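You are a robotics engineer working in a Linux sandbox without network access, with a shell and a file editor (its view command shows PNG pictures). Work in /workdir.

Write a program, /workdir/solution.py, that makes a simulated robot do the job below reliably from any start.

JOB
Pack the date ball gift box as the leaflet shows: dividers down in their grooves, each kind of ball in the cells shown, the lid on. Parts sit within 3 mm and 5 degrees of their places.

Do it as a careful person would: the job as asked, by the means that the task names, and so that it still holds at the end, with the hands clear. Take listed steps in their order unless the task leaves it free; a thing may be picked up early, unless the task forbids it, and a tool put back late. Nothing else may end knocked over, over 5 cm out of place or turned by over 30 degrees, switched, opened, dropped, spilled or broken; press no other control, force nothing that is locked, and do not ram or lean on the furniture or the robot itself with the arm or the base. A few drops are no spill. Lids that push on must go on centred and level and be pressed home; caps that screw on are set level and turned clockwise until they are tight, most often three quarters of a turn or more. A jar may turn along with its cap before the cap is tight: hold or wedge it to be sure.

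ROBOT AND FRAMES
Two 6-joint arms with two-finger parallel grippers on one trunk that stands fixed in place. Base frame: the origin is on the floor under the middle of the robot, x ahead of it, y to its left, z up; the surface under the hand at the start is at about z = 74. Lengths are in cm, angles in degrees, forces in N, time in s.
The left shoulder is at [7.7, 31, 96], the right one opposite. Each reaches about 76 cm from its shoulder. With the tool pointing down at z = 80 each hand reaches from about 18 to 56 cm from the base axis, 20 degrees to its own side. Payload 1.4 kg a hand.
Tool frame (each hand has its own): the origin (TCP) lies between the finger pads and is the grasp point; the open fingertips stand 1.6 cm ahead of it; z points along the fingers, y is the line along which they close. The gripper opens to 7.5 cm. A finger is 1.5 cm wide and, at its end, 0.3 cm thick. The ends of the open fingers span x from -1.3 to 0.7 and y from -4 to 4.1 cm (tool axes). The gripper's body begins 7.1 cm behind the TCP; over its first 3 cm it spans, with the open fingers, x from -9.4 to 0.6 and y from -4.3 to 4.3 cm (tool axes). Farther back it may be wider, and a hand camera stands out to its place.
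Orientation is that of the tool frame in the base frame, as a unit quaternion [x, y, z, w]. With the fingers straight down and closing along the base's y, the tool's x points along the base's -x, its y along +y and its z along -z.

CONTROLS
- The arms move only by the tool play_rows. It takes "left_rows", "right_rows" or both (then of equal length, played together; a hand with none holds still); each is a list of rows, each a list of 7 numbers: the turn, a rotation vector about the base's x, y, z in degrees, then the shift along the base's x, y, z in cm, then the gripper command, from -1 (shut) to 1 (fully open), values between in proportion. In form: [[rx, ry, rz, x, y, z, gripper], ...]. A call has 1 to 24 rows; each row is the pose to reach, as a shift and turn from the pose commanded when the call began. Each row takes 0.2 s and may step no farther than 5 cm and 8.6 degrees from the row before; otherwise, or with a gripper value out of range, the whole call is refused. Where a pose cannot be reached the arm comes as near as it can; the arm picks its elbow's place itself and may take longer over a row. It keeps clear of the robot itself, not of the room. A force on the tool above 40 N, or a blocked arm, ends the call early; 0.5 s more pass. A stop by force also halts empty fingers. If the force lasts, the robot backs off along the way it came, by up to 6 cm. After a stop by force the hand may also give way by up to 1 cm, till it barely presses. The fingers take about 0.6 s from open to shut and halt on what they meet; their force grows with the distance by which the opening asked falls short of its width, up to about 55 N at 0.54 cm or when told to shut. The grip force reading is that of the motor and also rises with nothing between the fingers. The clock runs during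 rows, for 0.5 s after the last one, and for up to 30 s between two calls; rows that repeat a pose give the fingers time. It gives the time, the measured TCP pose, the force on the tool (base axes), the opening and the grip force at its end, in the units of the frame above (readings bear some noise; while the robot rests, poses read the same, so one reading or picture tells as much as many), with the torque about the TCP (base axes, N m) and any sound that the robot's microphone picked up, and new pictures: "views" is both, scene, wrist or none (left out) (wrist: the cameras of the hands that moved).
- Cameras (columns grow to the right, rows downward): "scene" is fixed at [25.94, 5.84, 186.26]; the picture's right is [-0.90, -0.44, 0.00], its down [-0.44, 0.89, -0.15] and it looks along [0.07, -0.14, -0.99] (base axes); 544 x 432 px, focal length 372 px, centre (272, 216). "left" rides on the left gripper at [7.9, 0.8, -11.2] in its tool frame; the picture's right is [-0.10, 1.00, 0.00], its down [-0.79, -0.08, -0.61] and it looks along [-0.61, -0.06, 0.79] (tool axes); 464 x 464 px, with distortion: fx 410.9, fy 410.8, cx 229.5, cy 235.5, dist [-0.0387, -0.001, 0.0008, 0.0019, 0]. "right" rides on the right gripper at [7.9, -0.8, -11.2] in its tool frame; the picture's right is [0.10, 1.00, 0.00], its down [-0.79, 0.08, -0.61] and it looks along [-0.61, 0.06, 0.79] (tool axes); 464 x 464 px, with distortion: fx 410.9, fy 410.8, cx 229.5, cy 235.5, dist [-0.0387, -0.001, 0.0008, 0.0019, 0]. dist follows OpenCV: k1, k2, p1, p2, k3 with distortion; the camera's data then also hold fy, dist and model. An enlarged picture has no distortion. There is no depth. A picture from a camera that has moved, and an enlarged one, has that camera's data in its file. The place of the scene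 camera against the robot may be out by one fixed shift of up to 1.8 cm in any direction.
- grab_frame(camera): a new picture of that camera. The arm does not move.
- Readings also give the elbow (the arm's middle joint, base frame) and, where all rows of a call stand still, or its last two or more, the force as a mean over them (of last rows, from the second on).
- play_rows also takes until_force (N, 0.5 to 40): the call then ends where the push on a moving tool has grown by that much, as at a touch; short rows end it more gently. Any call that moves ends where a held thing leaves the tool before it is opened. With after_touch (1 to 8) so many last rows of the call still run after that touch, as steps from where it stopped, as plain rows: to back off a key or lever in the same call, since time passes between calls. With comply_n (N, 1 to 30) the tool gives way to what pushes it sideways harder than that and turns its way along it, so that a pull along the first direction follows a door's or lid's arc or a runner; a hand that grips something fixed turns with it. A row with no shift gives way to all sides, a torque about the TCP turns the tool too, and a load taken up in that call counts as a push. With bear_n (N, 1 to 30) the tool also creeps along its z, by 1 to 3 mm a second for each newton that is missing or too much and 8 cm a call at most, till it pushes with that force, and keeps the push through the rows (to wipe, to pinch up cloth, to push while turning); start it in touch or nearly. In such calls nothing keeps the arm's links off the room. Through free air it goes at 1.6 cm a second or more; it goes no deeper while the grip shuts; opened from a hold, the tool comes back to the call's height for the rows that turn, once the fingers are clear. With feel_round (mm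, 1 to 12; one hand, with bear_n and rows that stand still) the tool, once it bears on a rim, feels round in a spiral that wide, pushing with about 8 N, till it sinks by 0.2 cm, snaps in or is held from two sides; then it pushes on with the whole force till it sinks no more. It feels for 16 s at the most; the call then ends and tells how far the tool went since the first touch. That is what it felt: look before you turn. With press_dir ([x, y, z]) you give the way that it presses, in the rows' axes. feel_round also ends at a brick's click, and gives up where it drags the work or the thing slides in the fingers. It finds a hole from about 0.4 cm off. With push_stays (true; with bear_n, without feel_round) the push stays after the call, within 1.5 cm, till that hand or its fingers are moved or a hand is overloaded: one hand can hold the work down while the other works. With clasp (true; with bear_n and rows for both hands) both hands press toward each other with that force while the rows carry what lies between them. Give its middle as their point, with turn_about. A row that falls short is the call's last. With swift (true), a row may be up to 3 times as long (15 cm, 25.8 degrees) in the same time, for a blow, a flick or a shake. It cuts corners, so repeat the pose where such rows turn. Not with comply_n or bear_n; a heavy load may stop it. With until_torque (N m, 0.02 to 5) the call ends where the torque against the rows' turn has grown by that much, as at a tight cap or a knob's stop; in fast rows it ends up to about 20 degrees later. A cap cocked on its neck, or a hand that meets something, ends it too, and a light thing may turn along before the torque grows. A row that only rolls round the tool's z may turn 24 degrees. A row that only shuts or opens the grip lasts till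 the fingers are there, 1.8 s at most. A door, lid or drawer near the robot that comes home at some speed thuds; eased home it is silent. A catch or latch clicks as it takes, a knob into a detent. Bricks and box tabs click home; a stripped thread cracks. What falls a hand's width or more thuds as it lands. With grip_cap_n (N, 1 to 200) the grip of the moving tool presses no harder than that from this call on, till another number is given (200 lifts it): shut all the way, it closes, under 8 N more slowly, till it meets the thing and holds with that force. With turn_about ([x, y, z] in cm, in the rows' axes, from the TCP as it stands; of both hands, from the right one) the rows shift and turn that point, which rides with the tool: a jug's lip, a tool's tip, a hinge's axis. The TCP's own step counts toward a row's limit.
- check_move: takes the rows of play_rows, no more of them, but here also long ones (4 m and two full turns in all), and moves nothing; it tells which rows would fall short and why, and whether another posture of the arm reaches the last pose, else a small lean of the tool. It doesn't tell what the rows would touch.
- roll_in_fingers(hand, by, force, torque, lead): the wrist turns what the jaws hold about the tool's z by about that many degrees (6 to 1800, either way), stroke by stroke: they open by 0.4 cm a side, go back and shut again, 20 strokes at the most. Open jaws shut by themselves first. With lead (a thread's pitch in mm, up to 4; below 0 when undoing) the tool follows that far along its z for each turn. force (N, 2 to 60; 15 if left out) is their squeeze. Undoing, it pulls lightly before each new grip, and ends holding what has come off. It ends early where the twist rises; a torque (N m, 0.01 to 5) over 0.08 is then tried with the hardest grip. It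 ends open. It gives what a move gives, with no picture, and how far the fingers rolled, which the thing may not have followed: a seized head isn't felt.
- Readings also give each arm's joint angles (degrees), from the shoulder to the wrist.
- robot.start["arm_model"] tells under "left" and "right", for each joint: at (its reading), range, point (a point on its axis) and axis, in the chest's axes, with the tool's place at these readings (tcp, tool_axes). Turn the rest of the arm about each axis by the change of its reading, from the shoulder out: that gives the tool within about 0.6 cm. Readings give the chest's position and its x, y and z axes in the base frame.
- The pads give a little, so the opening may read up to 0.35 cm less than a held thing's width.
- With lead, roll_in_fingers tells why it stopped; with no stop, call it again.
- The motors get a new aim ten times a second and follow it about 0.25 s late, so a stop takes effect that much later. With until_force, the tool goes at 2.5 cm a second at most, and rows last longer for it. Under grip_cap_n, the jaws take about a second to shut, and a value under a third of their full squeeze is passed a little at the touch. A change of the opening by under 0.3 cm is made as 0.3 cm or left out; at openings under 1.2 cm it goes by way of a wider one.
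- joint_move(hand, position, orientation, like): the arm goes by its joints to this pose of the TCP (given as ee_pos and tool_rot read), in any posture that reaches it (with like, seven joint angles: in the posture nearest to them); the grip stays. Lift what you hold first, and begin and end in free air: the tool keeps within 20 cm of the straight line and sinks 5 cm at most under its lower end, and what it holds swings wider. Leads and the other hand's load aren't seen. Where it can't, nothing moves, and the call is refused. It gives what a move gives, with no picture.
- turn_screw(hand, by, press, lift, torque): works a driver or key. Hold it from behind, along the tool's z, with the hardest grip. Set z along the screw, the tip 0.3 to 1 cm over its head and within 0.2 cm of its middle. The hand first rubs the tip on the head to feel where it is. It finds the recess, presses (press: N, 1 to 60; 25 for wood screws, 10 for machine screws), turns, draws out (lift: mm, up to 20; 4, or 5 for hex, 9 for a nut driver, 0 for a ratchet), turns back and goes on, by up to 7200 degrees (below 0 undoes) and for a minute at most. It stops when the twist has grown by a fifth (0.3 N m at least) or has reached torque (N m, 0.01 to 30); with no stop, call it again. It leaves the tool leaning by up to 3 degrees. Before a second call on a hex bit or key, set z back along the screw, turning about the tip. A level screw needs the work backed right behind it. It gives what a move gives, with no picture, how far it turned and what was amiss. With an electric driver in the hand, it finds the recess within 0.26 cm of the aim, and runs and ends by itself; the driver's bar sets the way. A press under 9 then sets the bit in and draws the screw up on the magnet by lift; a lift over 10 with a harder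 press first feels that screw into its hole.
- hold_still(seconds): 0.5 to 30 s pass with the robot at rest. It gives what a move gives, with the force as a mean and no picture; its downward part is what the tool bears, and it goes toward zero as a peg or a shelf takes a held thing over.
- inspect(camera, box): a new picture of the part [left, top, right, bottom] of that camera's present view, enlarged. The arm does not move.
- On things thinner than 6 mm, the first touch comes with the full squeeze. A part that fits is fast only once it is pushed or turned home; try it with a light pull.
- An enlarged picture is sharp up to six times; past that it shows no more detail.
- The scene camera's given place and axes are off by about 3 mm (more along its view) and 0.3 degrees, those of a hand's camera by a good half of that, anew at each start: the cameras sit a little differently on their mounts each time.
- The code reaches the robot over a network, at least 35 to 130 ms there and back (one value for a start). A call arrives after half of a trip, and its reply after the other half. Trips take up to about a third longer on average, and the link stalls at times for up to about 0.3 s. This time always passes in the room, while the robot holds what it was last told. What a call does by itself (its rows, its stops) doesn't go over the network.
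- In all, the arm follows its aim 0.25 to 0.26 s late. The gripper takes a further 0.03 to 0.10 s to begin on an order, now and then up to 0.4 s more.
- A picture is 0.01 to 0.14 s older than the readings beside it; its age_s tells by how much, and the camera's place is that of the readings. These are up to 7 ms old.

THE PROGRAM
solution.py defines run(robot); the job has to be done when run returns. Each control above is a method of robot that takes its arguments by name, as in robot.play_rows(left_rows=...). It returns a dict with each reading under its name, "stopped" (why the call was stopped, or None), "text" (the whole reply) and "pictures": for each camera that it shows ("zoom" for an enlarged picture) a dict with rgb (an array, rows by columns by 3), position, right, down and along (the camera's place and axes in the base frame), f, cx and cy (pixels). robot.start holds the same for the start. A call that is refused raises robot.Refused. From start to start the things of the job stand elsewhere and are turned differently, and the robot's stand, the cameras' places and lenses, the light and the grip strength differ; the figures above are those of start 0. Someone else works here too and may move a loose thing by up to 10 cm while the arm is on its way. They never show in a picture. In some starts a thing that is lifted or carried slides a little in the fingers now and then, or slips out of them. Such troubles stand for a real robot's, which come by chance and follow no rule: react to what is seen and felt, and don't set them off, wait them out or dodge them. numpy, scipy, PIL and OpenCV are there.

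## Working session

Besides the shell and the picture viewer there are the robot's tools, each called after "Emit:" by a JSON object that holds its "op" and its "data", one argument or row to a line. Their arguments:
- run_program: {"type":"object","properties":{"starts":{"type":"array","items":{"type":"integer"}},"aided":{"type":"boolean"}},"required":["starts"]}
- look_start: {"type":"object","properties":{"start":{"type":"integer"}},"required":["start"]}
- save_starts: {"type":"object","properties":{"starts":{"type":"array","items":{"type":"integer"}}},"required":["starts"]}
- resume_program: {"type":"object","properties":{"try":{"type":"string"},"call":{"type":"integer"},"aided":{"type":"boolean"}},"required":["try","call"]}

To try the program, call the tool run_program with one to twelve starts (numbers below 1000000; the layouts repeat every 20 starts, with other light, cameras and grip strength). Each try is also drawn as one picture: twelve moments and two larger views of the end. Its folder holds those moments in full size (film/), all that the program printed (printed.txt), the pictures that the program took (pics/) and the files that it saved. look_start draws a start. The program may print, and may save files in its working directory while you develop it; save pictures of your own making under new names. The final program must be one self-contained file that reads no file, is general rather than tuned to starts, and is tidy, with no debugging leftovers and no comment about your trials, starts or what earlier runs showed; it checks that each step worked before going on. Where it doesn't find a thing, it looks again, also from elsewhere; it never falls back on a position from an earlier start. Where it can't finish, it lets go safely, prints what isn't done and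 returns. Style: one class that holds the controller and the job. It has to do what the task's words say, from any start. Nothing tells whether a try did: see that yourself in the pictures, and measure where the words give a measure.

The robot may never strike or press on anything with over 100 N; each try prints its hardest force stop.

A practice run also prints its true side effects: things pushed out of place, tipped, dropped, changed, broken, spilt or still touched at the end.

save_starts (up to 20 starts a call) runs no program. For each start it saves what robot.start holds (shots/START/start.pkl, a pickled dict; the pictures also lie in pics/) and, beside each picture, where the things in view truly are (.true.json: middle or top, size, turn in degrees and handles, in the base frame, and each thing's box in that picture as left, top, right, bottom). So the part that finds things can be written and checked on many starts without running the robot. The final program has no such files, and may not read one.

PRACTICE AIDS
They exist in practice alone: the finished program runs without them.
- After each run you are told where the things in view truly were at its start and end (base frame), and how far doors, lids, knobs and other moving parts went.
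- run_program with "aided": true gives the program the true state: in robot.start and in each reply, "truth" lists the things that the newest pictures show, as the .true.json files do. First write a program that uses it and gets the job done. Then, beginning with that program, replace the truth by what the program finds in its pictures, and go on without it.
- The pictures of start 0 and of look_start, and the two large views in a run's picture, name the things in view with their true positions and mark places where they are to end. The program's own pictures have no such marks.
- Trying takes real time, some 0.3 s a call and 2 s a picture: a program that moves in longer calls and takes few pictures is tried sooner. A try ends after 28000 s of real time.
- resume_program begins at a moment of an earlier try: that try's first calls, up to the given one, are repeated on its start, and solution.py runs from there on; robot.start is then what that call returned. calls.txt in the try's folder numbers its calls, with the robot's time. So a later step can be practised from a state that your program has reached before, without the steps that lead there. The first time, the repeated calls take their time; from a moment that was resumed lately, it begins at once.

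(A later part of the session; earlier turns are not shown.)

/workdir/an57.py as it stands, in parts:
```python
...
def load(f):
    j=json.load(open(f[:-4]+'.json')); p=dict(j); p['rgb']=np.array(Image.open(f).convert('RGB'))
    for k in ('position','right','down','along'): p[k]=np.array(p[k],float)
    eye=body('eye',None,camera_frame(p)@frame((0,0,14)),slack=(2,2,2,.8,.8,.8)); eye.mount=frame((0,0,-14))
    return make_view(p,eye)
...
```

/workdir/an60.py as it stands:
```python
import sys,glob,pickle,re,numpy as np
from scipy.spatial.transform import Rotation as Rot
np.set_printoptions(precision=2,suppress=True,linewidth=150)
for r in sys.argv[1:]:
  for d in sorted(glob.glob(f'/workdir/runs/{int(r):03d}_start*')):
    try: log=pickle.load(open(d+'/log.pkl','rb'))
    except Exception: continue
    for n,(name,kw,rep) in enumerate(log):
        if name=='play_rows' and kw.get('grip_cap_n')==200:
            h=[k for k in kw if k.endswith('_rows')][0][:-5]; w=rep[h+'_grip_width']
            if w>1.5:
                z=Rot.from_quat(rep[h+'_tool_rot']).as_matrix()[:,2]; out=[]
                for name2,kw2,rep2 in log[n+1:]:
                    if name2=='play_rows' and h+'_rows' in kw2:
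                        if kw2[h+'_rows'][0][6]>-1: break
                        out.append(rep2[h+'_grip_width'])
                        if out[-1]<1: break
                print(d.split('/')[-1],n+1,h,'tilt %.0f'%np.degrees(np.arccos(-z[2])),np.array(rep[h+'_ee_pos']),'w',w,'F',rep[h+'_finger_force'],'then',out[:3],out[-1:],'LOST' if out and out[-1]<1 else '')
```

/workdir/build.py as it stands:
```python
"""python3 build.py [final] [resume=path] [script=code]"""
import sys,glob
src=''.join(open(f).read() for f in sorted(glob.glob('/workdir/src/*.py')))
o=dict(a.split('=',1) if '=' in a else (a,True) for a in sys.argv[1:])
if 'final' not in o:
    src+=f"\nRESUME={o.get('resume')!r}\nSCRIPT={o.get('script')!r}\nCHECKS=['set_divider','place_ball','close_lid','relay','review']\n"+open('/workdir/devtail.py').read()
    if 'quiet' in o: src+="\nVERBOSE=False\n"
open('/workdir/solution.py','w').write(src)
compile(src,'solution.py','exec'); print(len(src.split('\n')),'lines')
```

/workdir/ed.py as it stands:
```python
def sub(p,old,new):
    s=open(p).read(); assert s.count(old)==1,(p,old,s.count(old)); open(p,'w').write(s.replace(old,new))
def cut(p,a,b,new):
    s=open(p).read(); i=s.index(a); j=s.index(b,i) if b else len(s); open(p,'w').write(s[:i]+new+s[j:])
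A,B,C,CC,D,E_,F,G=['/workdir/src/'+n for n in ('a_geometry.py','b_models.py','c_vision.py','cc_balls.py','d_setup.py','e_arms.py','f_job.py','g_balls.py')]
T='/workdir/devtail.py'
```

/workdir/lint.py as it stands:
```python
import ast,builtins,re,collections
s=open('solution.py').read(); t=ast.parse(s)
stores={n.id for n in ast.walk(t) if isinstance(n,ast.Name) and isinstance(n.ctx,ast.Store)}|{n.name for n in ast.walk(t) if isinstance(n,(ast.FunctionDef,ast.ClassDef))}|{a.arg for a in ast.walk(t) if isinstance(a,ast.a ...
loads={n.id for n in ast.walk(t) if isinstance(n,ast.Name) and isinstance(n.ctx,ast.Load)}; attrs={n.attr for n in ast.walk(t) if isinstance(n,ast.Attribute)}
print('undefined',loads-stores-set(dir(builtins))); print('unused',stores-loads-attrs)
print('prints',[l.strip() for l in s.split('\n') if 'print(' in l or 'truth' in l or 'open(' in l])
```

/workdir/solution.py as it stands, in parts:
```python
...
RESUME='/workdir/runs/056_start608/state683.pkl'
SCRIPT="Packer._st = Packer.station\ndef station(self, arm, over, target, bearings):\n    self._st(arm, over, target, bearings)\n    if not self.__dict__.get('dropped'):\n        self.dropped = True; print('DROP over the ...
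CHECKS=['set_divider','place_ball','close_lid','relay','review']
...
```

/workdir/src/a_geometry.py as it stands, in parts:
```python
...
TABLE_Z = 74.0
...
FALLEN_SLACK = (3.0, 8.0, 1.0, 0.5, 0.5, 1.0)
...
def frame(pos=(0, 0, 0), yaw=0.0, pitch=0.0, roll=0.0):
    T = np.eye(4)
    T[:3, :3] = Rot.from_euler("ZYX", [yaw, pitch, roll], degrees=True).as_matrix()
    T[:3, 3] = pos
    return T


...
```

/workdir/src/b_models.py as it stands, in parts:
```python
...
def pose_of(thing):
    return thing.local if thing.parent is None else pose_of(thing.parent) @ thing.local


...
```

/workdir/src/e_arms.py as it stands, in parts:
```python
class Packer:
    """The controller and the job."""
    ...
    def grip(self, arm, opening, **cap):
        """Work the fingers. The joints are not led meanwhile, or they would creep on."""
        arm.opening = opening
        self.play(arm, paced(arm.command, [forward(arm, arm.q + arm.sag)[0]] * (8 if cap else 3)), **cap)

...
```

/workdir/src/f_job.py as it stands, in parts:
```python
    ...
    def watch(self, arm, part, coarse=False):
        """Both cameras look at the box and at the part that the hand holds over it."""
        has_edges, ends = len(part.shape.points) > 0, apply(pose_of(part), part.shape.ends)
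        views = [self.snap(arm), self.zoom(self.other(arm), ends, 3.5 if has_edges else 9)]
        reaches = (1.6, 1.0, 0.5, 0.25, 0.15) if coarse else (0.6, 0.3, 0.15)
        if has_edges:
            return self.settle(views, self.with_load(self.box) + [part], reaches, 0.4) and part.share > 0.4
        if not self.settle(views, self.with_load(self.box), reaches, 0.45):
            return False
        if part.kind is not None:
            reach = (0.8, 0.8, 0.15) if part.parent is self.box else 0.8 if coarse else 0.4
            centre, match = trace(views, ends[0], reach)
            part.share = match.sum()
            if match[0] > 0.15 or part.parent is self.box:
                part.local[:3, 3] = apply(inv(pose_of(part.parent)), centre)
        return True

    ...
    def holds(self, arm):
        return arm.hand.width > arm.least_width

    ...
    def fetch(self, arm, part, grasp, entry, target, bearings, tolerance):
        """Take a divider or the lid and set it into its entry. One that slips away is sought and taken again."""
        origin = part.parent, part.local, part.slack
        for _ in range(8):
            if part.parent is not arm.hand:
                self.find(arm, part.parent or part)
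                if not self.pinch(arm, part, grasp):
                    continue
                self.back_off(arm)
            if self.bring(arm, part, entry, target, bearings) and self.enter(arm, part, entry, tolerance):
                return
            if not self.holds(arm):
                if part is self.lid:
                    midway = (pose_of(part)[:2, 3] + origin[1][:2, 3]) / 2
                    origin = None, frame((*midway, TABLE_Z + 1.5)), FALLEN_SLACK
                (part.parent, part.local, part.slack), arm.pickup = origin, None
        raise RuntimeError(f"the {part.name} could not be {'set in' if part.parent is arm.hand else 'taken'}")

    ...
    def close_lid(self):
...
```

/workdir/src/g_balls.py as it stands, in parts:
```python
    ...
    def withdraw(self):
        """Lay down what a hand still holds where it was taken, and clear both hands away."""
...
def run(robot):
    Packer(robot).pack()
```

```bash
cd /workdir && python3 - <<'EOF'
from ed import *
sub(F,'''                    midway = (pose_of(part)[:2, 3] + origin[1][:2, 3]) / 2
                    origin = None, frame((*midway, TABLE_Z + 1.5)), FALLEN_SLACK
''','''                    behind_hand = 0.75 * pose_of(part)[:2, 3] + 0.25 * origin[1][:2, 3]
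                    origin = None, frame((*behind_hand, TABLE_Z + 1.5)), FALLEN_SLACK
''')
import subprocess
s=open('/workdir/exp_late.txt').read().replace("_st = Packer.station","Packer._st = Packer.station").replace("_st(self, arm","self._st(arm")
# a slip during the line-up just over the rim
s2='''
Packer._lu = Packer.line_up
def line_up(self, arm, part, entry, tolerance):
    r = self._lu(arm, part, entry, tolerance)
    if not self.__dict__.get('dropped'):
        self.dropped = True; print('DROP at the entry'); self.grip(arm, 5); self.grip(arm, 0)
    return r
Packer.line_up = line_up
try:
    P.close_lid()
finally:
    P.withdraw()
'''
subprocess.run(['python3','build.py','quiet','resume=/workdir/runs/056_start608/state683.pkl','script='+s2],cwd='/workdir')
EOF
```

```text
1788 lines
```

Emit:
{"op": "resume_program", "data": {
  "try": "056_start608",
  "call": 683,
  "aided": true
}}

```text
start 608: the program ran to its end; ended at 1267 s after 104 calls; force stops 0; side effects: none; picture: runs/059_start608/film.png
truly, at the start (base frame, cm): wooden gift box middle [32.2, -3.3, 75.5], turned -98.0 degrees; long divider middle [39.7, -27.1, 76.3], turned -5.0 degrees; short divider middle [39.5, -30.2, 76.3], turned -5.0 degrees; short divider middle [39.2, -33.3, 76.3], turned -5.0 degrees; short divider middle [39.0, -36.4, 76.3], turned -5.0 degrees; short divider middle [38.7, -39.5, 76.3], turned -5.0 degrees; short divider middle [38.5, -42.6, 76.3], turned -5.0 degrees; coconut ball middle [45.7, 38.9, 75.6], turned 21.0 degrees; plain date ball middle [43.6, 31.7, 76.0], turned 48.0 degrees; sesame ball middle [25.6, 31.6, 76.0], turned -72.0 degrees; pistachio ball middle [28.3, 38.1, 75.6], turned 88.0 degrees; coconut ball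 middle [37.9, 39.9, 75.6], turned -135.0 degrees; plain date ball middle [43.9, 25.2, 76.0], turned 88.0 degrees; sesame ball middle [25.6, 25.4, 76.0], turned 110.0 degrees; pistachio ball middle [31.7, 31.7, 76.0], turned -150.0 degrees; coconut ball middle [37.5, 29.3, 76.0], turned 175.0 degrees
truly, at the end (base frame, cm): wooden gift box middle [31.6, -4.0, 75.5], turned -97.0 degrees; long divider middle [31.6, -4.0, 75.9], turned 83.0 degrees; short divider middle [30.5, -13.1, 75.9], turned -6.0 degrees; short divider middle [31.1, -8.6, 75.9], turned -6.0 degrees; short divider middle [31.6, -3.9, 75.9], turned -7.0 degrees; short divider middle [32.1, 0.6, 75.9], turned -7.0 degrees; short divider middle [32.7, 5.1, 75.9], turned -7.0 degrees; coconut ball middle [29.5, -1.3, 76.4], turned -122.0 degrees; plain date ball middle [29.1, -6.0, 76.4], turned -15.0 degrees; sesame ball middle [28.5, -10.6, 76.4], turned 141.0 degrees; pistachio ball middle [27.8, -15.1, 76.4], turned -61.0 degrees; coconut ball middle [33.0, -11.1, 76.4], turned 118.0 degrees; plain date ball middle [32.5, -15.6, 76.4], turned 34.0 degrees; sesame ball middle [30.7, 7.8, 76.4], turned 77.0 degrees; pistachio ball middle [30.1, 3.2, 76.4], turned 154.0 degrees; coconut ball middle [35.2, 7.3, 76.4], turned 135.0 degrees
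cpu 11 calls 787
```

```bash
cd /workdir; cut -c1-140 runs/059_start608/dev.txt | grep -v '^align' | awk '/DROP/{f=1} f' | head -90
```

```text
DROP at the entry
 fit393 c735 0.2s box:93/0.74 lid:68/0.42 r=0.50[ 0.15 -0.16  0.07 -0.03  0.05 -0.01] l=0.57[ 0.05  0.43  0.01  0.1  -0.    0.06]
enter [ 0.08  0.83 -0.03 -0.13  0.76 -2.03  0.08  0.91 -0.07 -0.13  0.84 -2.08] True
 fit394 c740 0.2s box:94/0.82 lid:150/0.89 r=0.79[-0.    0.21 -0.03  0.04  0.   -0.01] l=0.83[-0.12 -0.22 -0.04 -0.04 -0.02 -0.11]
enter [ 0.06  0.89  0.03 -0.07  0.8  -2.22  0.06  0.94  0.01 -0.07  0.85 -2.24] True
 fit395 c743 0.2s box:86/0.35 lid:15/0.08 r=0.31[-0.11  0.14  0.09 -0.06  0.02 -0.1 ] l=0.24[ 0.05 -0.03 -0.   -0.01  0.03  0.06]
watch failed
 fit396 c745 0.0s lid:86/0.70 r=0.70[ 0.35 -0.74  1.18  0.17 -0.32 -0.07]
 fit397 c745 0.0s lid:82/0.68 r=0.68[ 0.02 -0.02  0.22  0.   -0.03  0.  ]
 fit398 c745 0.0s lid:39/0.34 r=0.34[ 0.66  0.11 -0.   -0.05  0.01  0.15]
 fit399 c745 0.0s lid:37/0.32 r=0.32[ 0.81 -0.09  1.18  0.04  0.02 -0.02]
 fit400 c745 0.0s lid:62/0.49 r=0.49[ 2.29 -0.38  1.02  0.07  0.35  0.02]
 fit401 c745 0.0s lid:78/0.62 r=0.62[ 0.33 -0.32  0.44  0.09  0.04 -0.12]
 fit402 c745 0.0s lid:85/0.73 r=0.73[ 0.13 -0.76  1.23  0.17 -0.38 -0.06]
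 fit403 c745 0.0s lid:82/0.71 r=0.71[ 0.02 -0.01  0.23  0.   -0.03  0.  ]
 fit404 c745 0.0s lid:44/0.36 r=0.36[ 1.04  0.18  0.26 -0.06  0.1   0.16]
 fit405 c745 0.0s lid:42/0.33 r=0.33[ 0.34 -0.03  1.    0.02 -0.1   0.01]
 fit406 c745 0.0s lid:82/0.65 r=0.65[ 2.23 -0.72  1.47  0.18  0.28 -0.09]
 fit407 c745 0.0s lid:79/0.63 r=0.63[ 0.01 -0.03  0.08  0.   -0.01 -0.  ]
 fit408 c745 0.0s lid:78/0.68 r=0.68[-0.    0.    0.01 -0.   -0.    0.  ]
 fit409 c747 0.0s lid:53/0.64 r=0.64[-0.25 -0.06 -0.07  0.   -0.15 -0.02]
 fit410 c749 0.0s lid:29/0.56 r=0.56[ 0.07 -0.03  0.21 -0.01  0.11 -0.04]
 fit411 c752 0.0s lid:30/0.60 r=0.60[ 0.07  0.05  0.15 -0.03  0.05 -0.01]
 fit412 c754 0.0s lid:30/0.62 r=0.62[-0.01  0.01 -0.02 -0.01 -0.   -0.  ]
 fit413 c758 0.1s box:48/0.89 sho:5/0.83 l=0.83[-0.1  -0.02 -0.25 -0.06 -0.02  0.01]
 fit414 c758 0.1s box:148/0.91 sho:3/0.50 l=0.87[ 0.06 -0.08  0.12 -0.03 -0.03 -0.01]
 fit415 c758 0.1s box:32/0.70 sho:0/0.00 l=0.70[-0.33  0.02  1.45 -0.19  0.12 -0.08]
 fit416 c758 0.1s box:119/0.88 sho:0/0.00 l=0.84[ 0.1  -0.06  0.14 -0.05  0.    0.05]
 fit417 c758 0.1s box:26/0.40 sho:2/1.00 l=0.42[ 0.12  0.06  1.61 -0.21  0.06  0.03]
 fit418 c758 0.1s box:113/0.55 sho:2/1.00 l=0.55[-0.05  0.07  0.05 -0.01  0.12  0.06]
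 fit419 c758 0.1s box:157/0.96 sho:3/0.50 l=0.92[-0.01 -0.01  0.01 -0.   -0.   -0.01]
 fit420 c761 0.3s box:207/0.88 lid:162/0.88 r=0.76[-0.13 -0.16  0.07 -0.13  0.12  0.  ] l=0.86[ 0.   -0.21  0.01 -0.03 -0.01 -0.02]
 fit421 c766 0.2s box:189/0.80 lid:167/0.84 r=0.78[-0.05  0.17  0.16 -0.06 -0.01 -0.  ] l=0.78[ 0.1   0.13  0.03  0.03 -0.02  0.06]
 fit422 c769 0.2s box:85/0.59 lid:137/0.90 r=0.64[ 0.08 -0.09 -0.18  0.09 -0.01  0.01] l=0.73[-0.08  0.16 -0.01  0.04 -0.01 -0.03]
enter [-0.13 -0.11  0.01 -0.11 -0.12 -0.64 -0.13 -0.13 -0.35 -0.12 -0.13 -1.01] True
 fit423 c772 0.2s box:77/0.65 lid:138/0.90 r=0.66[ 0.04 -0.04 -0.02  0.02 -0.    0.03] l=0.78[ 0.02  0.03  0.   -0.   -0.    0.02]
enter [-0.11 -0.11 -0.29 -0.12 -0.12 -1.04 -0.12 -0.12 -0.69 -0.12 -0.13 -1.44] True
press [-0.11 -0.11  1.91 -0.12 -0.12  1.16 -0.12 -0.12  1.51 -0.12 -0.13  0.76]
bear 2 [ 3.4  2.5 -1. ] [-0.08  0.12  0.11 -0.08  0.06 -0.35]
bear 2 [-0.3 -0.5  1.4] [ 0.17 -0.01 -0.1  -0.03 -0.07 -0.09]
 fit424 c776 0.2s box:45/0.62 lid:107/0.73 r=0.60[-0.01 -0.14  0.06 -0.03  0.03 -0.05] l=0.67[-0.06 -0.24 -0.04 -0.05  0.03 -0.04]
proud [-0.17 -0.1   0.04 -0.12 -0.1   0.09 -0.17 -0.12  0.09 -0.12 -0.12  0.15]
bear 2 [-2.3 -1.8  4. ] [ 0.14 -0.02  0.21 -0.09  0.05  0.29]
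 fit425 c779 0.2s box:43/0.59 lid:101/0.71 r=0.57[ 0.33  0.11 -0.2   0.09 -0.08 -0.  ] l=0.66[ 0.23  0.02  0.03 -0.02 -0.05  0.03]
proud [-0.17 -0.09 -0.05 -0.14 -0.09  0.05 -0.17 -0.1  -0.05 -0.14 -0.1   0.05]
bear 0 [ 0.3  0.1 -1.4] [ 0.08  0.1  -0.06  0.01 -0.03  0.07]
 fit426 c784 0.2s box:40/0.53 lid:136/0.70 l=0.66[-0.05 -0.13 -0.03  0.01  0.02 -0.01] r=0.58[-0.25 -0.08  0.05 -0.13  0.   -0.09]
proud [-0.16 -0.09 -0.06 -0.11 -0.09  0.01 -0.16 -0.1  -0.02 -0.11 -0.1   0.05]
```

```bash
cd /workdir && python3 - <<'EOF'
import pickle,glob,numpy as np
for d in sorted(glob.glob('runs/056_start*')):
    log=pickle.load(open(d+'/log.pkl','rb')); w=[]
    for name,kw,rep in log:
        if name=='play_rows' and 'right_rows' in kw and kw['right_rows'][0][6]==-1 and rep['right_grip_width']<1: w.append(rep['right_grip_width'])
    w=np.array(w); print(d[-3:],len(w),np.unique(w)[:6],w.max())
EOF
python3 - <<'EOF'
import sys; sys.path.insert(0,'/workdir')
from ed import *
sub(F,'''        """Both cameras look at the box and at the part that the hand holds over it."""
''','''        """Both cameras look at the box and at the part that the hand holds over it."""
        if part.parent is arm.hand and not self.holds(arm):
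            return False
''')
EOF
```

```text
604 94 [0.   0.21] 0.21
606 98 [0.21] 0.21
608 73 [0.18 0.22] 0.22
610 75 [0.18 0.22] 0.22
612 81 [0.21] 0.21
614 95 [0.21 0.22] 0.22
615 92 [0.2] 0.2
616 100 [0.   0.21] 0.21
617 95 [0.21] 0.21
618 92 [0.   0.19 0.22] 0.22
619 71 [0.2  0.22] 0.22
621 90 [0.21] 0.21
```

```bash
cd /workdir && python3 - <<'EOF'
import subprocess
s2='''
Packer._lu = Packer.line_up
def line_up(self, arm, part, entry, tolerance):
    r = self._lu(arm, part, entry, tolerance)
    if not self.__dict__.get('dropped'):
        self.dropped = True; print('DROP at the entry'); self.grip(arm, 5); self.grip(arm, 0)
    return r
Packer.line_up = line_up
try:
    P.close_lid()
finally:
    P.withdraw()
'''
subprocess.run(['python3','build.py','quiet','resume=/workdir/runs/056_start608/state683.pkl','script='+s2],cwd='/workdir')
EOF
```

```text
1790 lines
```

Emit:
{"op": "resume_program", "data": {
  "try": "056_start608",
  "call": 683,
  "aided": true
}}

```text
start 608: the program ran to its end; ended at 1253 s after 90 calls; force stops 0; side effects: none; picture: runs/060_start608/film.png
truly, at the start (base frame, cm): wooden gift box middle [32.2, -3.3, 75.5], turned -98.0 degrees; long divider middle [39.7, -27.1, 76.3], turned -5.0 degrees; short divider middle [39.5, -30.2, 76.3], turned -5.0 degrees; short divider middle [39.2, -33.3, 76.3], turned -5.0 degrees; short divider middle [39.0, -36.4, 76.3], turned -5.0 degrees; short divider middle [38.7, -39.5, 76.3], turned -5.0 degrees; short divider middle [38.5, -42.6, 76.3], turned -5.0 degrees; coconut ball middle [45.7, 38.9, 75.6], turned 21.0 degrees; plain date ball middle [43.6, 31.7, 76.0], turned 48.0 degrees; sesame ball middle [25.6, 31.6, 76.0], turned -72.0 degrees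; pistachio ball middle [28.3, 38.1, 75.6], turned 88.0 degrees; coconut ball middle [37.9, 39.9, 75.6], turned -135.0 degrees; plain date ball middle [43.9, 25.2, 76.0], turned 88.0 degrees; sesame ball middle [25.6, 25.4, 76.0], turned 110.0 degrees; pistachio ball middle [31.7, 31.7, 76.0], turned -150.0 degrees; coconut ball middle [37.5, 29.3, 76.0], turned 175.0 degrees
truly, at the end (base frame, cm): wooden gift box middle [31.6, -4.0, 75.5], turned -97.0 degrees; long divider middle [31.6, -4.0, 75.9], turned 83.0 degrees; short divider middle [30.4, -13.1, 75.9], turned -6.0 degrees; short divider middle [31.1, -8.5, 75.9], turned -6.0 degrees; short divider middle [31.6, -3.9, 75.9], turned -7.0 degrees; short divider middle [32.1, 0.7, 75.9], turned -7.0 degrees; short divider middle [32.6, 5.2, 75.9], turned -7.0 degrees; coconut ball middle [29.5, -1.3, 76.4], turned -122.0 degrees; plain date ball middle [29.1, -6.0, 76.4], turned -15.0 degrees; sesame ball middle [28.4, -10.6, 76.4], turned 141.0 degrees; pistachio ball middle [27.8, -15.0, 76.4], turned -61.0 degrees; coconut ball middle [32.9, -11.1, 76.4], turned 118.0 degrees; plain date ball middle [32.5, -15.6, 76.4], turned 34.0 degrees; sesame ball middle [30.7, 7.8, 76.4], turned 77.0 degrees; pistachio ball middle [30.1, 3.2, 76.4], turned 154.0 degrees; coconut ball middle [35.2, 7.3, 76.4], turned 135.0 degrees
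cpu 9 calls 773
```

```bash
cd /workdir && cut -c1-140 runs/060_start608/dev.txt | grep -v '^align' | awk '/DROP/{f=1} f' | grep -v '^ fit' | head -40; python3 build.py final; python3 lint.py; awk 'length>120' solution.py | wc -l
```

```text
DROP at the entry
enter [-0.58 -0.57  0.5  -0.68 -0.6  -0.7  -0.6  -0.56 -0.02 -0.69 -0.59 -1.22] False
watch failed
 !! 726 play_rows stopped in row 5 (right hand): the held thing left the tool; the commanded pose is now the measured one ['stopped in row 5
A move of the right arm was cut short: stopped in row 5 (right hand): the held thing left the tool; the commanded pose is now the measured o
enter [-0.14 -0.11 -0.22 -0.1  -0.11 -0.73 -0.15 -0.13 -0.56 -0.11 -0.13 -1.07] True
press [-0.14 -0.11  1.98 -0.1  -0.11  1.47 -0.15 -0.13  1.64 -0.11 -0.13  1.13]
bear 2 [ 2.6  1.6 -0.8] [-0.07  0.11 -0.08 -0.03 -0.03 -0.27]
bear 2 [0.7 0.7 1.4] [-0.15  0.07  0.05 -0.06 -0.05 -0.33]
proud [-0.15 -0.11  0.16 -0.12 -0.11  0.1  -0.15 -0.12  0.19 -0.12 -0.12  0.13]
bear 2 [0.6 0.2 4.6] [-0.2   0.12  0.07 -0.07 -0.04  0.24]
proud [-0.16 -0.1   0.02 -0.12 -0.1   0.01 -0.16 -0.11  0.03 -0.12 -0.11  0.02]
bear 0 [ 1.  -1.1 -0.3] [-0.01  0.05  0.12 -0.03 -0.02  0.06]
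proud [-0.13 -0.08 -0.05 -0.1  -0.08  0.02 -0.13 -0.09 -0.02 -0.1  -0.09  0.05]
1621 lines
undefined set()
unused {'__init__', '_'}
prints ['print(f"A move of the {arm.name} arm was cut short: {reply[\'stopped\']}")', 'print(f"Stopped: {trouble}. Not done: {\', \'.join(name for name, _ in steps)}.")']
0
```

```bash
cd /workdir && cut -c1-130 runs/060_start608/dev.txt | grep -v '^align' | awk '/DROP/{f=1} f' | head -42; python3 - <<'EOF'
import pickle,numpy as np
log=pickle.load(open('/workdir/runs/060_start608/log.pkl','rb'))
for n,(name,kw,rep) in enumerate(log,684):
    if 708<=n<=745 and name=='play_rows' and 'right_rows' in kw: print(n,len(kw['right_rows']),kw.get('grip_cap_n'),rep['right_ee_pos'],rep['right_grip_width'],rep['right_finger_force'],rep['right_ft_force'])
EOF
```

```text
DROP at the entry
enter [-0.58 -0.57  0.5  -0.68 -0.6  -0.7  -0.6  -0.56 -0.02 -0.69 -0.59 -1.22] False
watch failed
 fit392 c720 0.0s lid:56/0.42 r=0.42[ 0.54 -0.98  0.51  0.14 -0.19 -0.33]
 fit393 c720 0.1s lid:103/0.72 r=0.72[ 0.07  0.    0.53 -0.   -0.07 -0.  ]
 fit394 c720 0.0s lid:105/0.74 r=0.74[-0.2  -2.65  4.09  0.62 -0.64 -0.39]
 fit395 c720 0.0s lid:106/0.75 r=0.75[ 0.02 -0.01  0.1   0.   -0.01  0.  ]
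 fit396 c720 0.0s lid:85/0.70 r=0.70[-0.36  0.71  6.55 -0.22 -0.58 -0.22]
 fit397 c720 0.0s lid:104/0.80 r=0.80[ 0.17 -0.07  0.88  0.03 -0.11 -0.02]
 fit398 c720 0.0s lid:96/0.71 r=0.71[-0.01  0.   -0.   -0.   -0.    0.  ]
 fit399 c722 0.0s lid:49/0.63 r=0.63[-0.11  0.12  0.1  -0.07 -0.04 -0.01]
 fit400 c724 0.0s lid:38/0.61 r=0.61[ 0.01  0.    0.05  0.   -0.01 -0.01]
 !! 726 play_rows stopped in row 5 (right hand): the held thing left the tool; the commanded pose is now the measured one ['stoppe
A move of the right arm was cut short: stopped in row 5 (right hand): the held thing left the tool; the commanded pose is now the 
 fit401 c729 0.0s lid:140/0.76 r=0.76[ 0.87 -1.09  1.04  0.21 -0.21 -0.4 ]
 fit402 c729 0.0s lid:133/0.72 r=0.72[ 0.    0.01  0.03 -0.   -0.01  0.  ]
 fit403 c729 0.0s lid:138/0.82 r=0.82[-1.21 -1.1   0.94  0.19 -0.98 -0.34]
 fit404 c729 0.1s lid:134/0.80 r=0.80[-0.    0.01  0.03  0.   -0.01  0.  ]
 fit405 c729 0.0s lid:95/0.56 r=0.56[ 1.25 -2.6   2.28  0.63 -0.05 -0.44]
 fit406 c729 0.0s lid:119/0.72 r=0.72[ 0.18 -0.21  0.43  0.09 -0.   -0.08]
 fit407 c729 0.0s lid:137/0.73 r=0.73[-0.    0.   -0.01 -0.    0.    0.  ]
 fit408 c731 0.0s lid:50/0.60 r=0.60[-0.09  0.15  0.12 -0.09 -0.01 -0.01]
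 fit409 c733 0.0s lid:31/0.56 r=0.56[ 0.02 -0.1  -0.    0.04  0.06 -0.04]
 fit410 c736 0.0s lid:42/0.62 r=0.62[ 0.17 -0.04  0.12  0.01  0.08 -0.04]
 fit411 c740 0.1s box:48/0.89 sho:6/1.00 l=0.87[-0.09  0.29 -0.19 -0.01 -0.04 -0.03]
 fit412 c740 0.1s box:147/0.92 sho:5/0.83 l=0.89[ 0.1  -0.02  0.08 -0.01 -0.04  0.  ]
 fit413 c740 0.1s box:33/0.73 sho:0/0.00 l=0.68[-0.36  0.3   1.46 -0.15  0.12 -0.11]
 fit414 c740 0.1s box:116/0.87 sho:0/0.00 l=0.81[ 0.08 -0.    0.09 -0.02  0.    0.04]
 fit415 c740 0.1s box:27/0.44 sho:0/0.00 l=0.40[ 0.34 -0.42 -0.34  0.16 -0.78 -0.09]
 fit416 c740 0.1s box:116/0.57 sho:2/1.00 l=0.56[-0.09  0.52  0.44  0.13  0.77  0.03]
 fit417 c740 0.1s box:152/0.96 sho:4/0.67 l=0.92[ 0.02 -0.    0.02 -0.   -0.01  0.  ]
 fit418 c743 0.3s box:232/0.91 lid:150/0.84 r=0.79[ 0.05  0.03 -0.15  0.03 -0.01 -0.05] l=0.85[-0.02  0.06  0.04 -0.01  0.01  0.02
 fit419 c750 0.2s box:195/0.86 lid:161/0.82 r=0.75[-0.01 -0.   -0.15  0.06 -0.11  0.02] l=0.82[ 0.13  0.01  0.03 -0.02 -0.02  0.06
 fit420 c754 0.2s box:186/0.80 lid:159/0.80 r=0.76[-0.04 -0.17 -0.06  0.01 -0.01 -0.01] l=0.77[-0.03 -0.23 -0.01 -0.06  0.01 -0.03
 fit421 c758 0.2s box:82/0.66 lid:134/0.88 r=0.66[-0.02 -0.13 -0.01 -0.03  0.03  0.03] l=0.75[-0.12  0.17 -0.07  0.08  0.   -0.05]
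enter [-0.14 -0.11 -0.22 -0.1  -0.11 -0.73 -0.15 -0.13 -0.56 -0.11 -0.13 -1.07] True
press [-0.14 -0.11  1.98 -0.1  -0.11  1.47 -0.15 -0.13  1.64 -0.11 -0.13  1.13]
bear 2 [ 2.6  1.6 -0.8] [-0.07  0.11 -0.08 -0.03 -0.03 -0.27]
bear 2 [0.7 0.7 1.4] [-0.15  0.07  0.05 -0.06 -0.05 -0.33]
 fit422 c762 0.2s box:44/0.59 lid:105/0.74 r=0.60[ 0.12  0.01  0.05  0.03  0.03 -0.05] l=0.66[-0.01 -0.04  0.02 -0.03  0.01  0.01]
proud [-0.15 -0.11  0.16 -0.12 -0.11  0.1  -0.15 -0.12  0.19 -0.12 -0.12  0.13]
bear 2 [0.6 0.2 4.6] [-0.2   0.12  0.07 -0.07 -0.04  0.24]
710 3 None [31.53, -3.37, 84.68] 2.29 54.7 [2.4, 2.6, -1.4]
711 9 None [31.65, -3.68, 84.35] 2.29 55.0 [-1.2, -0.6, -0.1]
714 3 None [31.63, -3.63, 84.38] 5.0 0.0 [-0.7, 0.4, 0.3]
715 3 None [31.47, -3.74, 84.38] 0.0 42.5 [-0.2, 0.4, 0.2]
716 9 None [31.19, -4.05, 83.43] 0.0 42.4 [-1.5, -2.0, 3.0]
717 9 None [31.16, -4.08, 83.38] 0.0 42.6 [-1.8, -0.8, 2.8]
718 9 None [30.99, -4.17, 83.09] 0.0 42.7 [-0.8, -1.7, 1.9]
719 16 None [27.89, -4.61, 99.03] 0.0 42.2 [0.0, -1.2, -1.8]
721 14 None [32.56, -2.49, 86.65] 4.44 0.1 [-2.8, -2.5, -0.2]
723 7 None [32.6, -2.42, 83.45] 4.44 0.0 [0.0, 0.6, 1.6]
725 8 200 [32.56, -2.41, 83.43] 2.26 54.8 [-2.5, -2.0, -0.1]
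726 7 None [32.52, -2.56, 87.57] 0.0 42.4 [0.0, 0.0, 0.0]
727 9 None [31.43, -3.63, 90.91] 0.0 42.3 [3.3, 2.9, 1.0]
728 15 None [24.9, -3.67, 98.63] 0.0 42.4 [1.0, 0.0, -1.7]
730 14 None [33.09, -2.64, 86.62] 4.37 0.0 [-3.7, -3.4, -0.6]
732 7 None [33.19, -2.6, 83.29] 4.37 0.1 [-0.9, 0.7, 0.8]
734 3 None [33.27, -2.36, 83.39] 4.37 0.1 [3.6, 2.2, -1.5]
735 9 None [33.35, -2.72, 83.36] 4.37 0.1 [1.0, 1.7, -0.5]
737 8 200 [33.34, -2.67, 83.34] 2.29 55.3 [-0.5, -0.9, 0.0]
738 7 None [33.24, -2.82, 87.4] 2.29 54.2 [1.1, 0.5, -3.4]
739 9 None [31.48, -3.61, 90.42] 2.29 54.8 [3.1, 1.8, 0.2]
741 7 None [31.49, -3.71, 85.78] 2.29 55.1 [0.3, -0.2, 0.9]
744 9 None [31.44, -3.71, 84.4] 2.29 55.1 [-0.1, 0.5, 1.0]
745 3 None [31.31, -3.58, 84.45] 2.29 55.4 [0.2, 0.6, -0.8]
```

```bash
cd /workdir && python3 an60.py $(seq 20 60) | awk '{printf "%s %s %s t%s w%s F%s %s\n",$1,$2,$3,$5,$(NF>0?0:0)?"":"" ,"",""}' >/dev/null; python3 an60.py $(seq 20 60) | sed -E 's/\[[ 0-9.-]+\] w/w/; s/then.*\] (LOST)?$/\1/' | column -c 200; for b in src_bak_0{26,30,38,39,49,51,55}; do echo $b $(grep -h 'KNOB_IN_HAND =\|KNOB_IN_HAND,.*=' $b/*.py | cut -c1-110); grep -h 'KNOB_HEIGHT - ' $b/*.py; done
```

```text
src_bak_026 BALL_IN_HAND, KNOB_IN_HAND = np.array([-0.2, 0, 1.05]), np.array([-0.3, 0, 0.7])
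        knob, options = np.array([0, 0, LID_HEIGHT + KNOB_HEIGHT - 0.55]), []
src_bak_030 BALL_IN_HAND, KNOB_IN_HAND = np.array([-0.2, 0, 1.05]), np.array([-0.3, 0, 0.7])
        knob, options = np.array([0, 0, LID_HEIGHT + KNOB_HEIGHT - 0.55]), []
src_bak_038 BALL_IN_HAND, KNOB_IN_HAND = np.array([-0.2, 0, 1.05]), np.array([-0.3, 0, 0.7])
        lid, knob, options = self.lid, np.array([0, 0, LID_HEIGHT + KNOB_HEIGHT - 0.55]), []
src_bak_039 BALL_IN_HAND, KNOB_IN_HAND = np.array([-0.15, 0, 0.85]), np.array([-0.3, 0, 0.7])
        lid, knob, options = self.lid, np.array([0, 0, LID_HEIGHT + KNOB_HEIGHT - 0.55]), []
src_bak_049 BALL_IN_HAND, KNOB_IN_HAND = np.array([-0.15, 0, 0.85]), np.array([-0.3, 0, 0.7])
        lid, knob, options = self.lid, np.array([0, 0, LID_HEIGHT + KNOB_HEIGHT - 0.55]), []
src_bak_051 BALL_IN_HAND, KNOB_IN_HAND = np.array([-0.15, 0, 0.85]), np.array([-0.3, 0, 0.7])
        lid, knob, options = self.lid, np.array([0, 0, LID_HEIGHT + KNOB_HEIGHT - 0.55]), []
src_bak_055 BALL_IN_HAND, KNOB_IN_HAND = np.array([-0.15, 0, 0.85]), np.array([-0.3, 0, 0.7])
        lid, knob, options = self.lid, np.array([0, 0, LID_HEIGHT + KNOB_HEIGHT - 0.55]), []bash: column: command not found
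```

```bash
cd /workdir && python3 an60.py $(seq 20 60) | sed -E 's/\[[ 0-9.-]+\] w/w/; s/then.*\] (LOST)?$/\1/; s/_start/_/; s/right/R/; s/left/L/; s/tilt /t/' | paste - - - | cut -c1-170
```

```text
022_16 390 R t22 w 4.06 F 0.1 	022_16 422 R t29 w 4.06 F 0.0 	022_16 447 L t27 w 4.06 F 0.2 
022_16 475 L t36 w 3.89 F 0.1 	024_16 769 R t30 w 2.27 F 59.4 	026_11 818 R t15 w 2.26 F 59.7 
026_3 1072 R t37 w 2.29 F 51.9 	026_6 581 L t33 w 2.28 F 58.3 	029_3 289 R t37 w 2.29 F 51.6 
029_6 309 L t26 w 2.24 F 58.7 	029_9 248 R t16 w 2.27 F 51.2 	031_20 623 R t28 w 2.26 F 54.7 
031_21 634 R t15 w 2.28 F 51.4 	031_22 597 L t33 w 2.3 F 52.6 LOST	031_25 609 R t26 w 2.31 F 59.2 
032_22 11 L t34 w 2.3 F 52.7 LOST	032_22 24 L t23 w 2.3 F 53.3 	037_22 51 L t3 w 3.08 F 51.0 
038_40 790 R t29 w 2.26 F 54.8 	038_44 757 R t36 w 2.26 F 58.9 	038_47 859 R t32 w 2.26 F 59.0 
038_48 847 R t16 w 2.3 F 54.7 	038_53 630 L t36 w 2.24 F 51.9 	038_54 728 L t34 w 2.29 F 53.0 
039_40 800 R t29 w 2.26 F 54.8 	039_41 633 R t15 w 2.26 F 51.4 	039_42 661 L t33 w 2.31 F 52.7 
039_43 673 R t37 w 2.29 F 52.4 	039_52 688 R t9 w 2.29 F 60.1 	039_53 646 L t35 w 2.28 F 52.3 
040_41 9 R t15 w 2.26 F 50.6 	041_45 685 R t25 w 2.24 F 59.2 	041_46 952 L t34 w 2.29 F 57.4 
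041_49 661 R t15 w 2.26 F 50.9 	041_51 769 R t15 w 2.28 F 59.9 	041_55 737 R t26 w 2.26 F 57.2 
041_56 984 R t30 w 2.28 F 58.6 	041_57 805 R t22 w 2.26 F 51.1 	041_58 636 R t17 w 2.3 F 58.6 
041_59 720 L t19 w 2.29 F 58.4 	041_64 785 R t35 w 2.29 F 59.7 	041_68 631 R t16 w 2.32 F 54.8 
041_74 706 L t34 w 2.28 F 52.5 	046_45 605 L t31 w 2.24 F 59.1 LOST	046_45 621 L t28 w 2.24 F 58.9 
047_45 481 L t35 w 2.28 F 58.4 LOST	047_45 503 L t30 w 2.24 F 59.2 	049_45 173 L t31 w 2.24 F 58.9 LOST
049_45 189 L t30 w 2.28 F 59.1 	050_100 666 R t29 w 2.3 F 54.8 	050_101 628 R t15 w 2.26 F 51.0 
050_102 663 L t33 w 2.3 F 52.9 	050_103 833 R t36 w 2.3 F 51.9 	050_104 720 R t36 w 2.24 F 59.0 
050_105 591 R t26 w 2.3 F 59.0 	050_106 658 L t34 w 2.25 F 58.4 	050_107 683 R t32 w 2.28 F 58.7 
050_108 615 R t16 w 2.3 F 54.6 	050_109 615 R t16 w 2.26 F 51.0 	050_110 698 R t13 w 2.28 F 52.8 
050_111 742 R t15 w 2.24 F 60.2 	052_219 670 L t19 w 2.3 F 58.1 	054_219 11 L t19 w 2.3 F 58.2 
054_219 54 L t19 w 2.3 F 58.1 	054_219 70 L t18 w 2.3 F 57.4 	056_604 879 R t36 w 2.26 F 59.1 LOST
056_604 891 R t23 w 2.26 F 59.1 	056_606 761 L t33 w 2.25 F 58.0 	056_608 693 R t16 w 2.29 F 55.4 
056_610 769 R t13 w 2.29 F 52.8 	056_612 643 R t9 w 2.29 F 59.8 	056_614 680 L t34 w 2.25 F 53.2 
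056_615 799 R t26 w 2.3 F 57.9 	056_616 847 R t32 w 2.3 F 59.1 LOST	056_616 858 R t21 w 2.3 F 59.6 LOST
056_616 870 R t18 w 2.3 F 58.5 	056_617 774 R t21 w 2.29 F 51.1 	056_618 812 R t11 w 2.3 F 58.9 LOST
056_618 825 R t11 w 2.3 F 59.0 	056_619 670 L t19 w 2.23 F 58.6 	056_621 748 R t14 w 2.28 F 51.3 
056_621 827 R t14 w 2.28 F 50.4 	057_608 8 R t16 w 2.29 F 54.9 LOST	057_608 18 R t16 w 2.29 F 55.3 
058_608 8 R t16 w 2.29 F 54.8 	058_608 20 R t25 w 2.29 F 55.0 	059_608 10 R t16 w 2.29 F 55.1 
059_608 72 R t12 w 2.29 F 55.0 	060_608 11 R t15 w 2.29 F 54.7 	060_608 42 R t8 w 2.26 F 54.8 LOST
060_608 54 R t8 w 2.29 F 55.3 		
```

```bash
cd /workdir && python3 build.py final && cp solution.py final_061.py && cp -r src src_bak_061 && cat an56.py | head -40
```

```text
1621 lines
import numpy as np
R={
504:"40.4 -10.4 -87|40.4 -10.4 93;40.9 -19.6 3;40.6 -15.0 3;40.4 -10.4 3;40.2 -5.8 3;40.0 -1.2 3|0 37.9 -8.1;1 43.3 -21.9;2 42.4 -7.8;3 38.6 -22.1;0 42.1 1.2;1 38.1 -12.8;2 38.3 -17.2;3 37.8 -3.5;0 42.5 -17.8",
505:"38.8 -5.4 -89|38.8 -5.4 91;38.9 -14.6 1;38.8 -10.0 1;38.7 -5.4 1;38.7 -0.8 1;38.6 3.8 1|0 41.1 -12.3;1 36.5 -7.9;2 40.9 -2.9;3 36.5 -17.0;0 36.4 -3.1;1 40.9 1.6;2 36.5 -12.2;3 36.5 1.3;0 41.0 6.2",
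506:"39.7 4.6 -96|39.7 4.6 84;38.9 -4.6 -6;39.3 0.0 -6;39.8 4.6 -6;40.2 9.2 -6;40.6 13.8 -6|0 37.5 7.2;1 40.8 -6.9;2 42.2 6.7;3 38.1 11.7;0 43.2 15.8;1 42.8 11.3;2 38.4 16.4;3 41.8 2.1;0 41.5 -2.4",
507:"37.0 0.5 -85|36.9 0.5 95;37.7 -8.7 5;37.3 -4.1 6;37.0 0.5 5;36.5 5.1 5;36.1 9.7 5|0 34.3 2.6;1 34.8 -1.9;2 33.6 11.8;3 35.7 -11.1;0 39.8 -6.1;1 38.6 7.6;2 35.1 -6.5;3 34.0 7.3;0 38.1 12.4",
508:"31.5 -3.6 -97|31.5 -3.6 83;30.4 -12.8 -7;30.9 -8.2 -7;31.6 -3.7 -7;32.1 0.9 -7;32.7 5.5 -7|0 29.4 -1.0;1 28.9 -5.6;2 28.4 -10.2;3 27.7 -14.8;0 32.9 -10.7;1 32.2 -15.3;2 30.6 8.2;3 30.1 3.5;0 35.2 7.6",
509:"33.5 -9.9 -99|33.4 -9.9 81;32.0 -19.0 -9;32.8 -14.4 -9;33.4 -9.9 -9;34.2 -5.3 -8;34.9 -0.8 -9|0 31.6 -7.2;1 30.8 -11.6;2 30.0 -16.4;3 29.4 -20.7;0 34.7 -17.1;1 33.9 -21.7;2 33.0 1.7;3 32.2 -2.6;0 37.4 1.2",
510:"31.4 -11.7 -85|31.4 -11.7 95;32.3 -20.8 5;31.8 -16.2 5;31.4 -11.7 6;31.0 -7.0 5;30.5 -2.5 5|0 34.4 -18.3;1 29.4 -14.1;2 28.2 -0.5;3 30.0 -23.4;0 28.8 -9.4;1 33.1 -4.6;2 33.4 -9.2;3 28.5 -5.1;0 32.6 0.0",
511:"34.0 -6.3 -92|33.9 -6.3 88;33.6 -15.5 -2;33.7 -10.8 -2;33.9 -6.2 -2;34.1 -1.7 -2;34.3 2.9 -2|0 35.9 -13.3;1 36.5 0.4;2 36.2 -4.1;3 32.1 0.7;0 36.6 5.2;1 35.8 -17.8;2 31.5 -13.2;3 31.1 -17.6;0 31.7 -3.8",
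516:"44.9 -14.8 -92|44.9 -14.8 88;44.5 -24.0 -2;44.7 -19.4 -2;44.8 -14.8 -2;45.0 -10.1 -2;45.3 -5.6 -2|0 42.5 -12.3;1 42.4 -16.8;2 42.9 -3.1;3 42.6 -7.8;0 46.9 -21.8;1 46.6 -26.1;2 42.3 -21.5;3 42.2 -26.0;0 47.5 -3.3",
519:"31.0 6.4 -83|31.0 6.4 97;32.1 -2.8 8;31.5 1.8 7;31.0 6.3 8;30.4 10.9 7;29.8 15.5 8|0 34.3 -0.3;1 29.2 3.9;2 29.6 -0.8;3 30.3 -5.4;0 28.4 8.4;1 34.6 -4.6;2 33.0 8.9;3 27.8 13.0;0 31.9 18.1",
522:"37.3 0.5 -93|37.3 0.6 87;36.9 -8.6 -3;37.0 -4.1 -3;37.3 0.6 -3;37.5 5.1 -3;37.7 9.7 -3|0 39.3 -6.6;1 40.0 7.3;2 34.6 -6.2;3 34.4 -10.7;0 35.0 3.1;1 34.9 -1.5;2 35.4 12.0;3 35.5 7.5;0 40.1 11.9",
533:"41.3 -2.0 -90|41.3 -2.0 90;41.3 -11.2 1;41.4 -6.6 0;41.3 -2.0 0;41.4 2.6 0;41.4 7.2 0|0 43.5 -8.9;1 43.6 -13.4;2 38.9 9.6;3 38.9 -13.3;0 38.9 0.5;1 39.0 -4.1;2 43.5 0.3;3 43.7 -4.3;0 43.6 9.6",
}
KEY=[0,1,2,3,0,1,2,3,0,1,2,3]
C=np.array([(x,y) for x in (2.3,-2.3) for y in 4.6*np.arange(2.5,-3,-1)])
alld=[]
for s,t in R.items():
    b,d,l=t.split('|'); b=np.array(b.split(),float)
    d=np.array([x.split() for x in d.split(';')],float); l=np.array([x.split() for x in l.split(';')],float)
    v=np.polyfit(np.arange(5),d[1:,:2],1)[0]; yaw=np.arctan2(v[1],v[0])-np.pi/2
    c=(b[:2]+d[0,:2]+d[1:,:2].sum(0))/7
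    M=np.array([[np.cos(yaw),-np.sin(yaw)],[np.sin(yaw),np.cos(yaw)]])
    dd=(d[:,:2]-b[:2])@M-np.array([(0,0)]+[(0,4.6*k) for k in range(-2,3)])
    p=(l[:,1:]-c)@M; k=np.linalg.norm(p[:,None]-C,axis=2).argmin(1); e=p-C[k]
    alld+=list(np.linalg.norm(e,axis=1))
    print(s,'div max %.2f'%np.linalg.norm(dd,axis=1).max(),'kinds ok',all(KEY[i]==int(j) for i,j in zip(k,l[:,0])),' '.join('%d:%.2f'%(i,x) for i,x in zip(k,np.linalg.norm(e,axis=1))))
a=np.array(alld); print(len(a),a.mean(),(a>0.3).sum(),(a>0.25).sum(),a.max())
```

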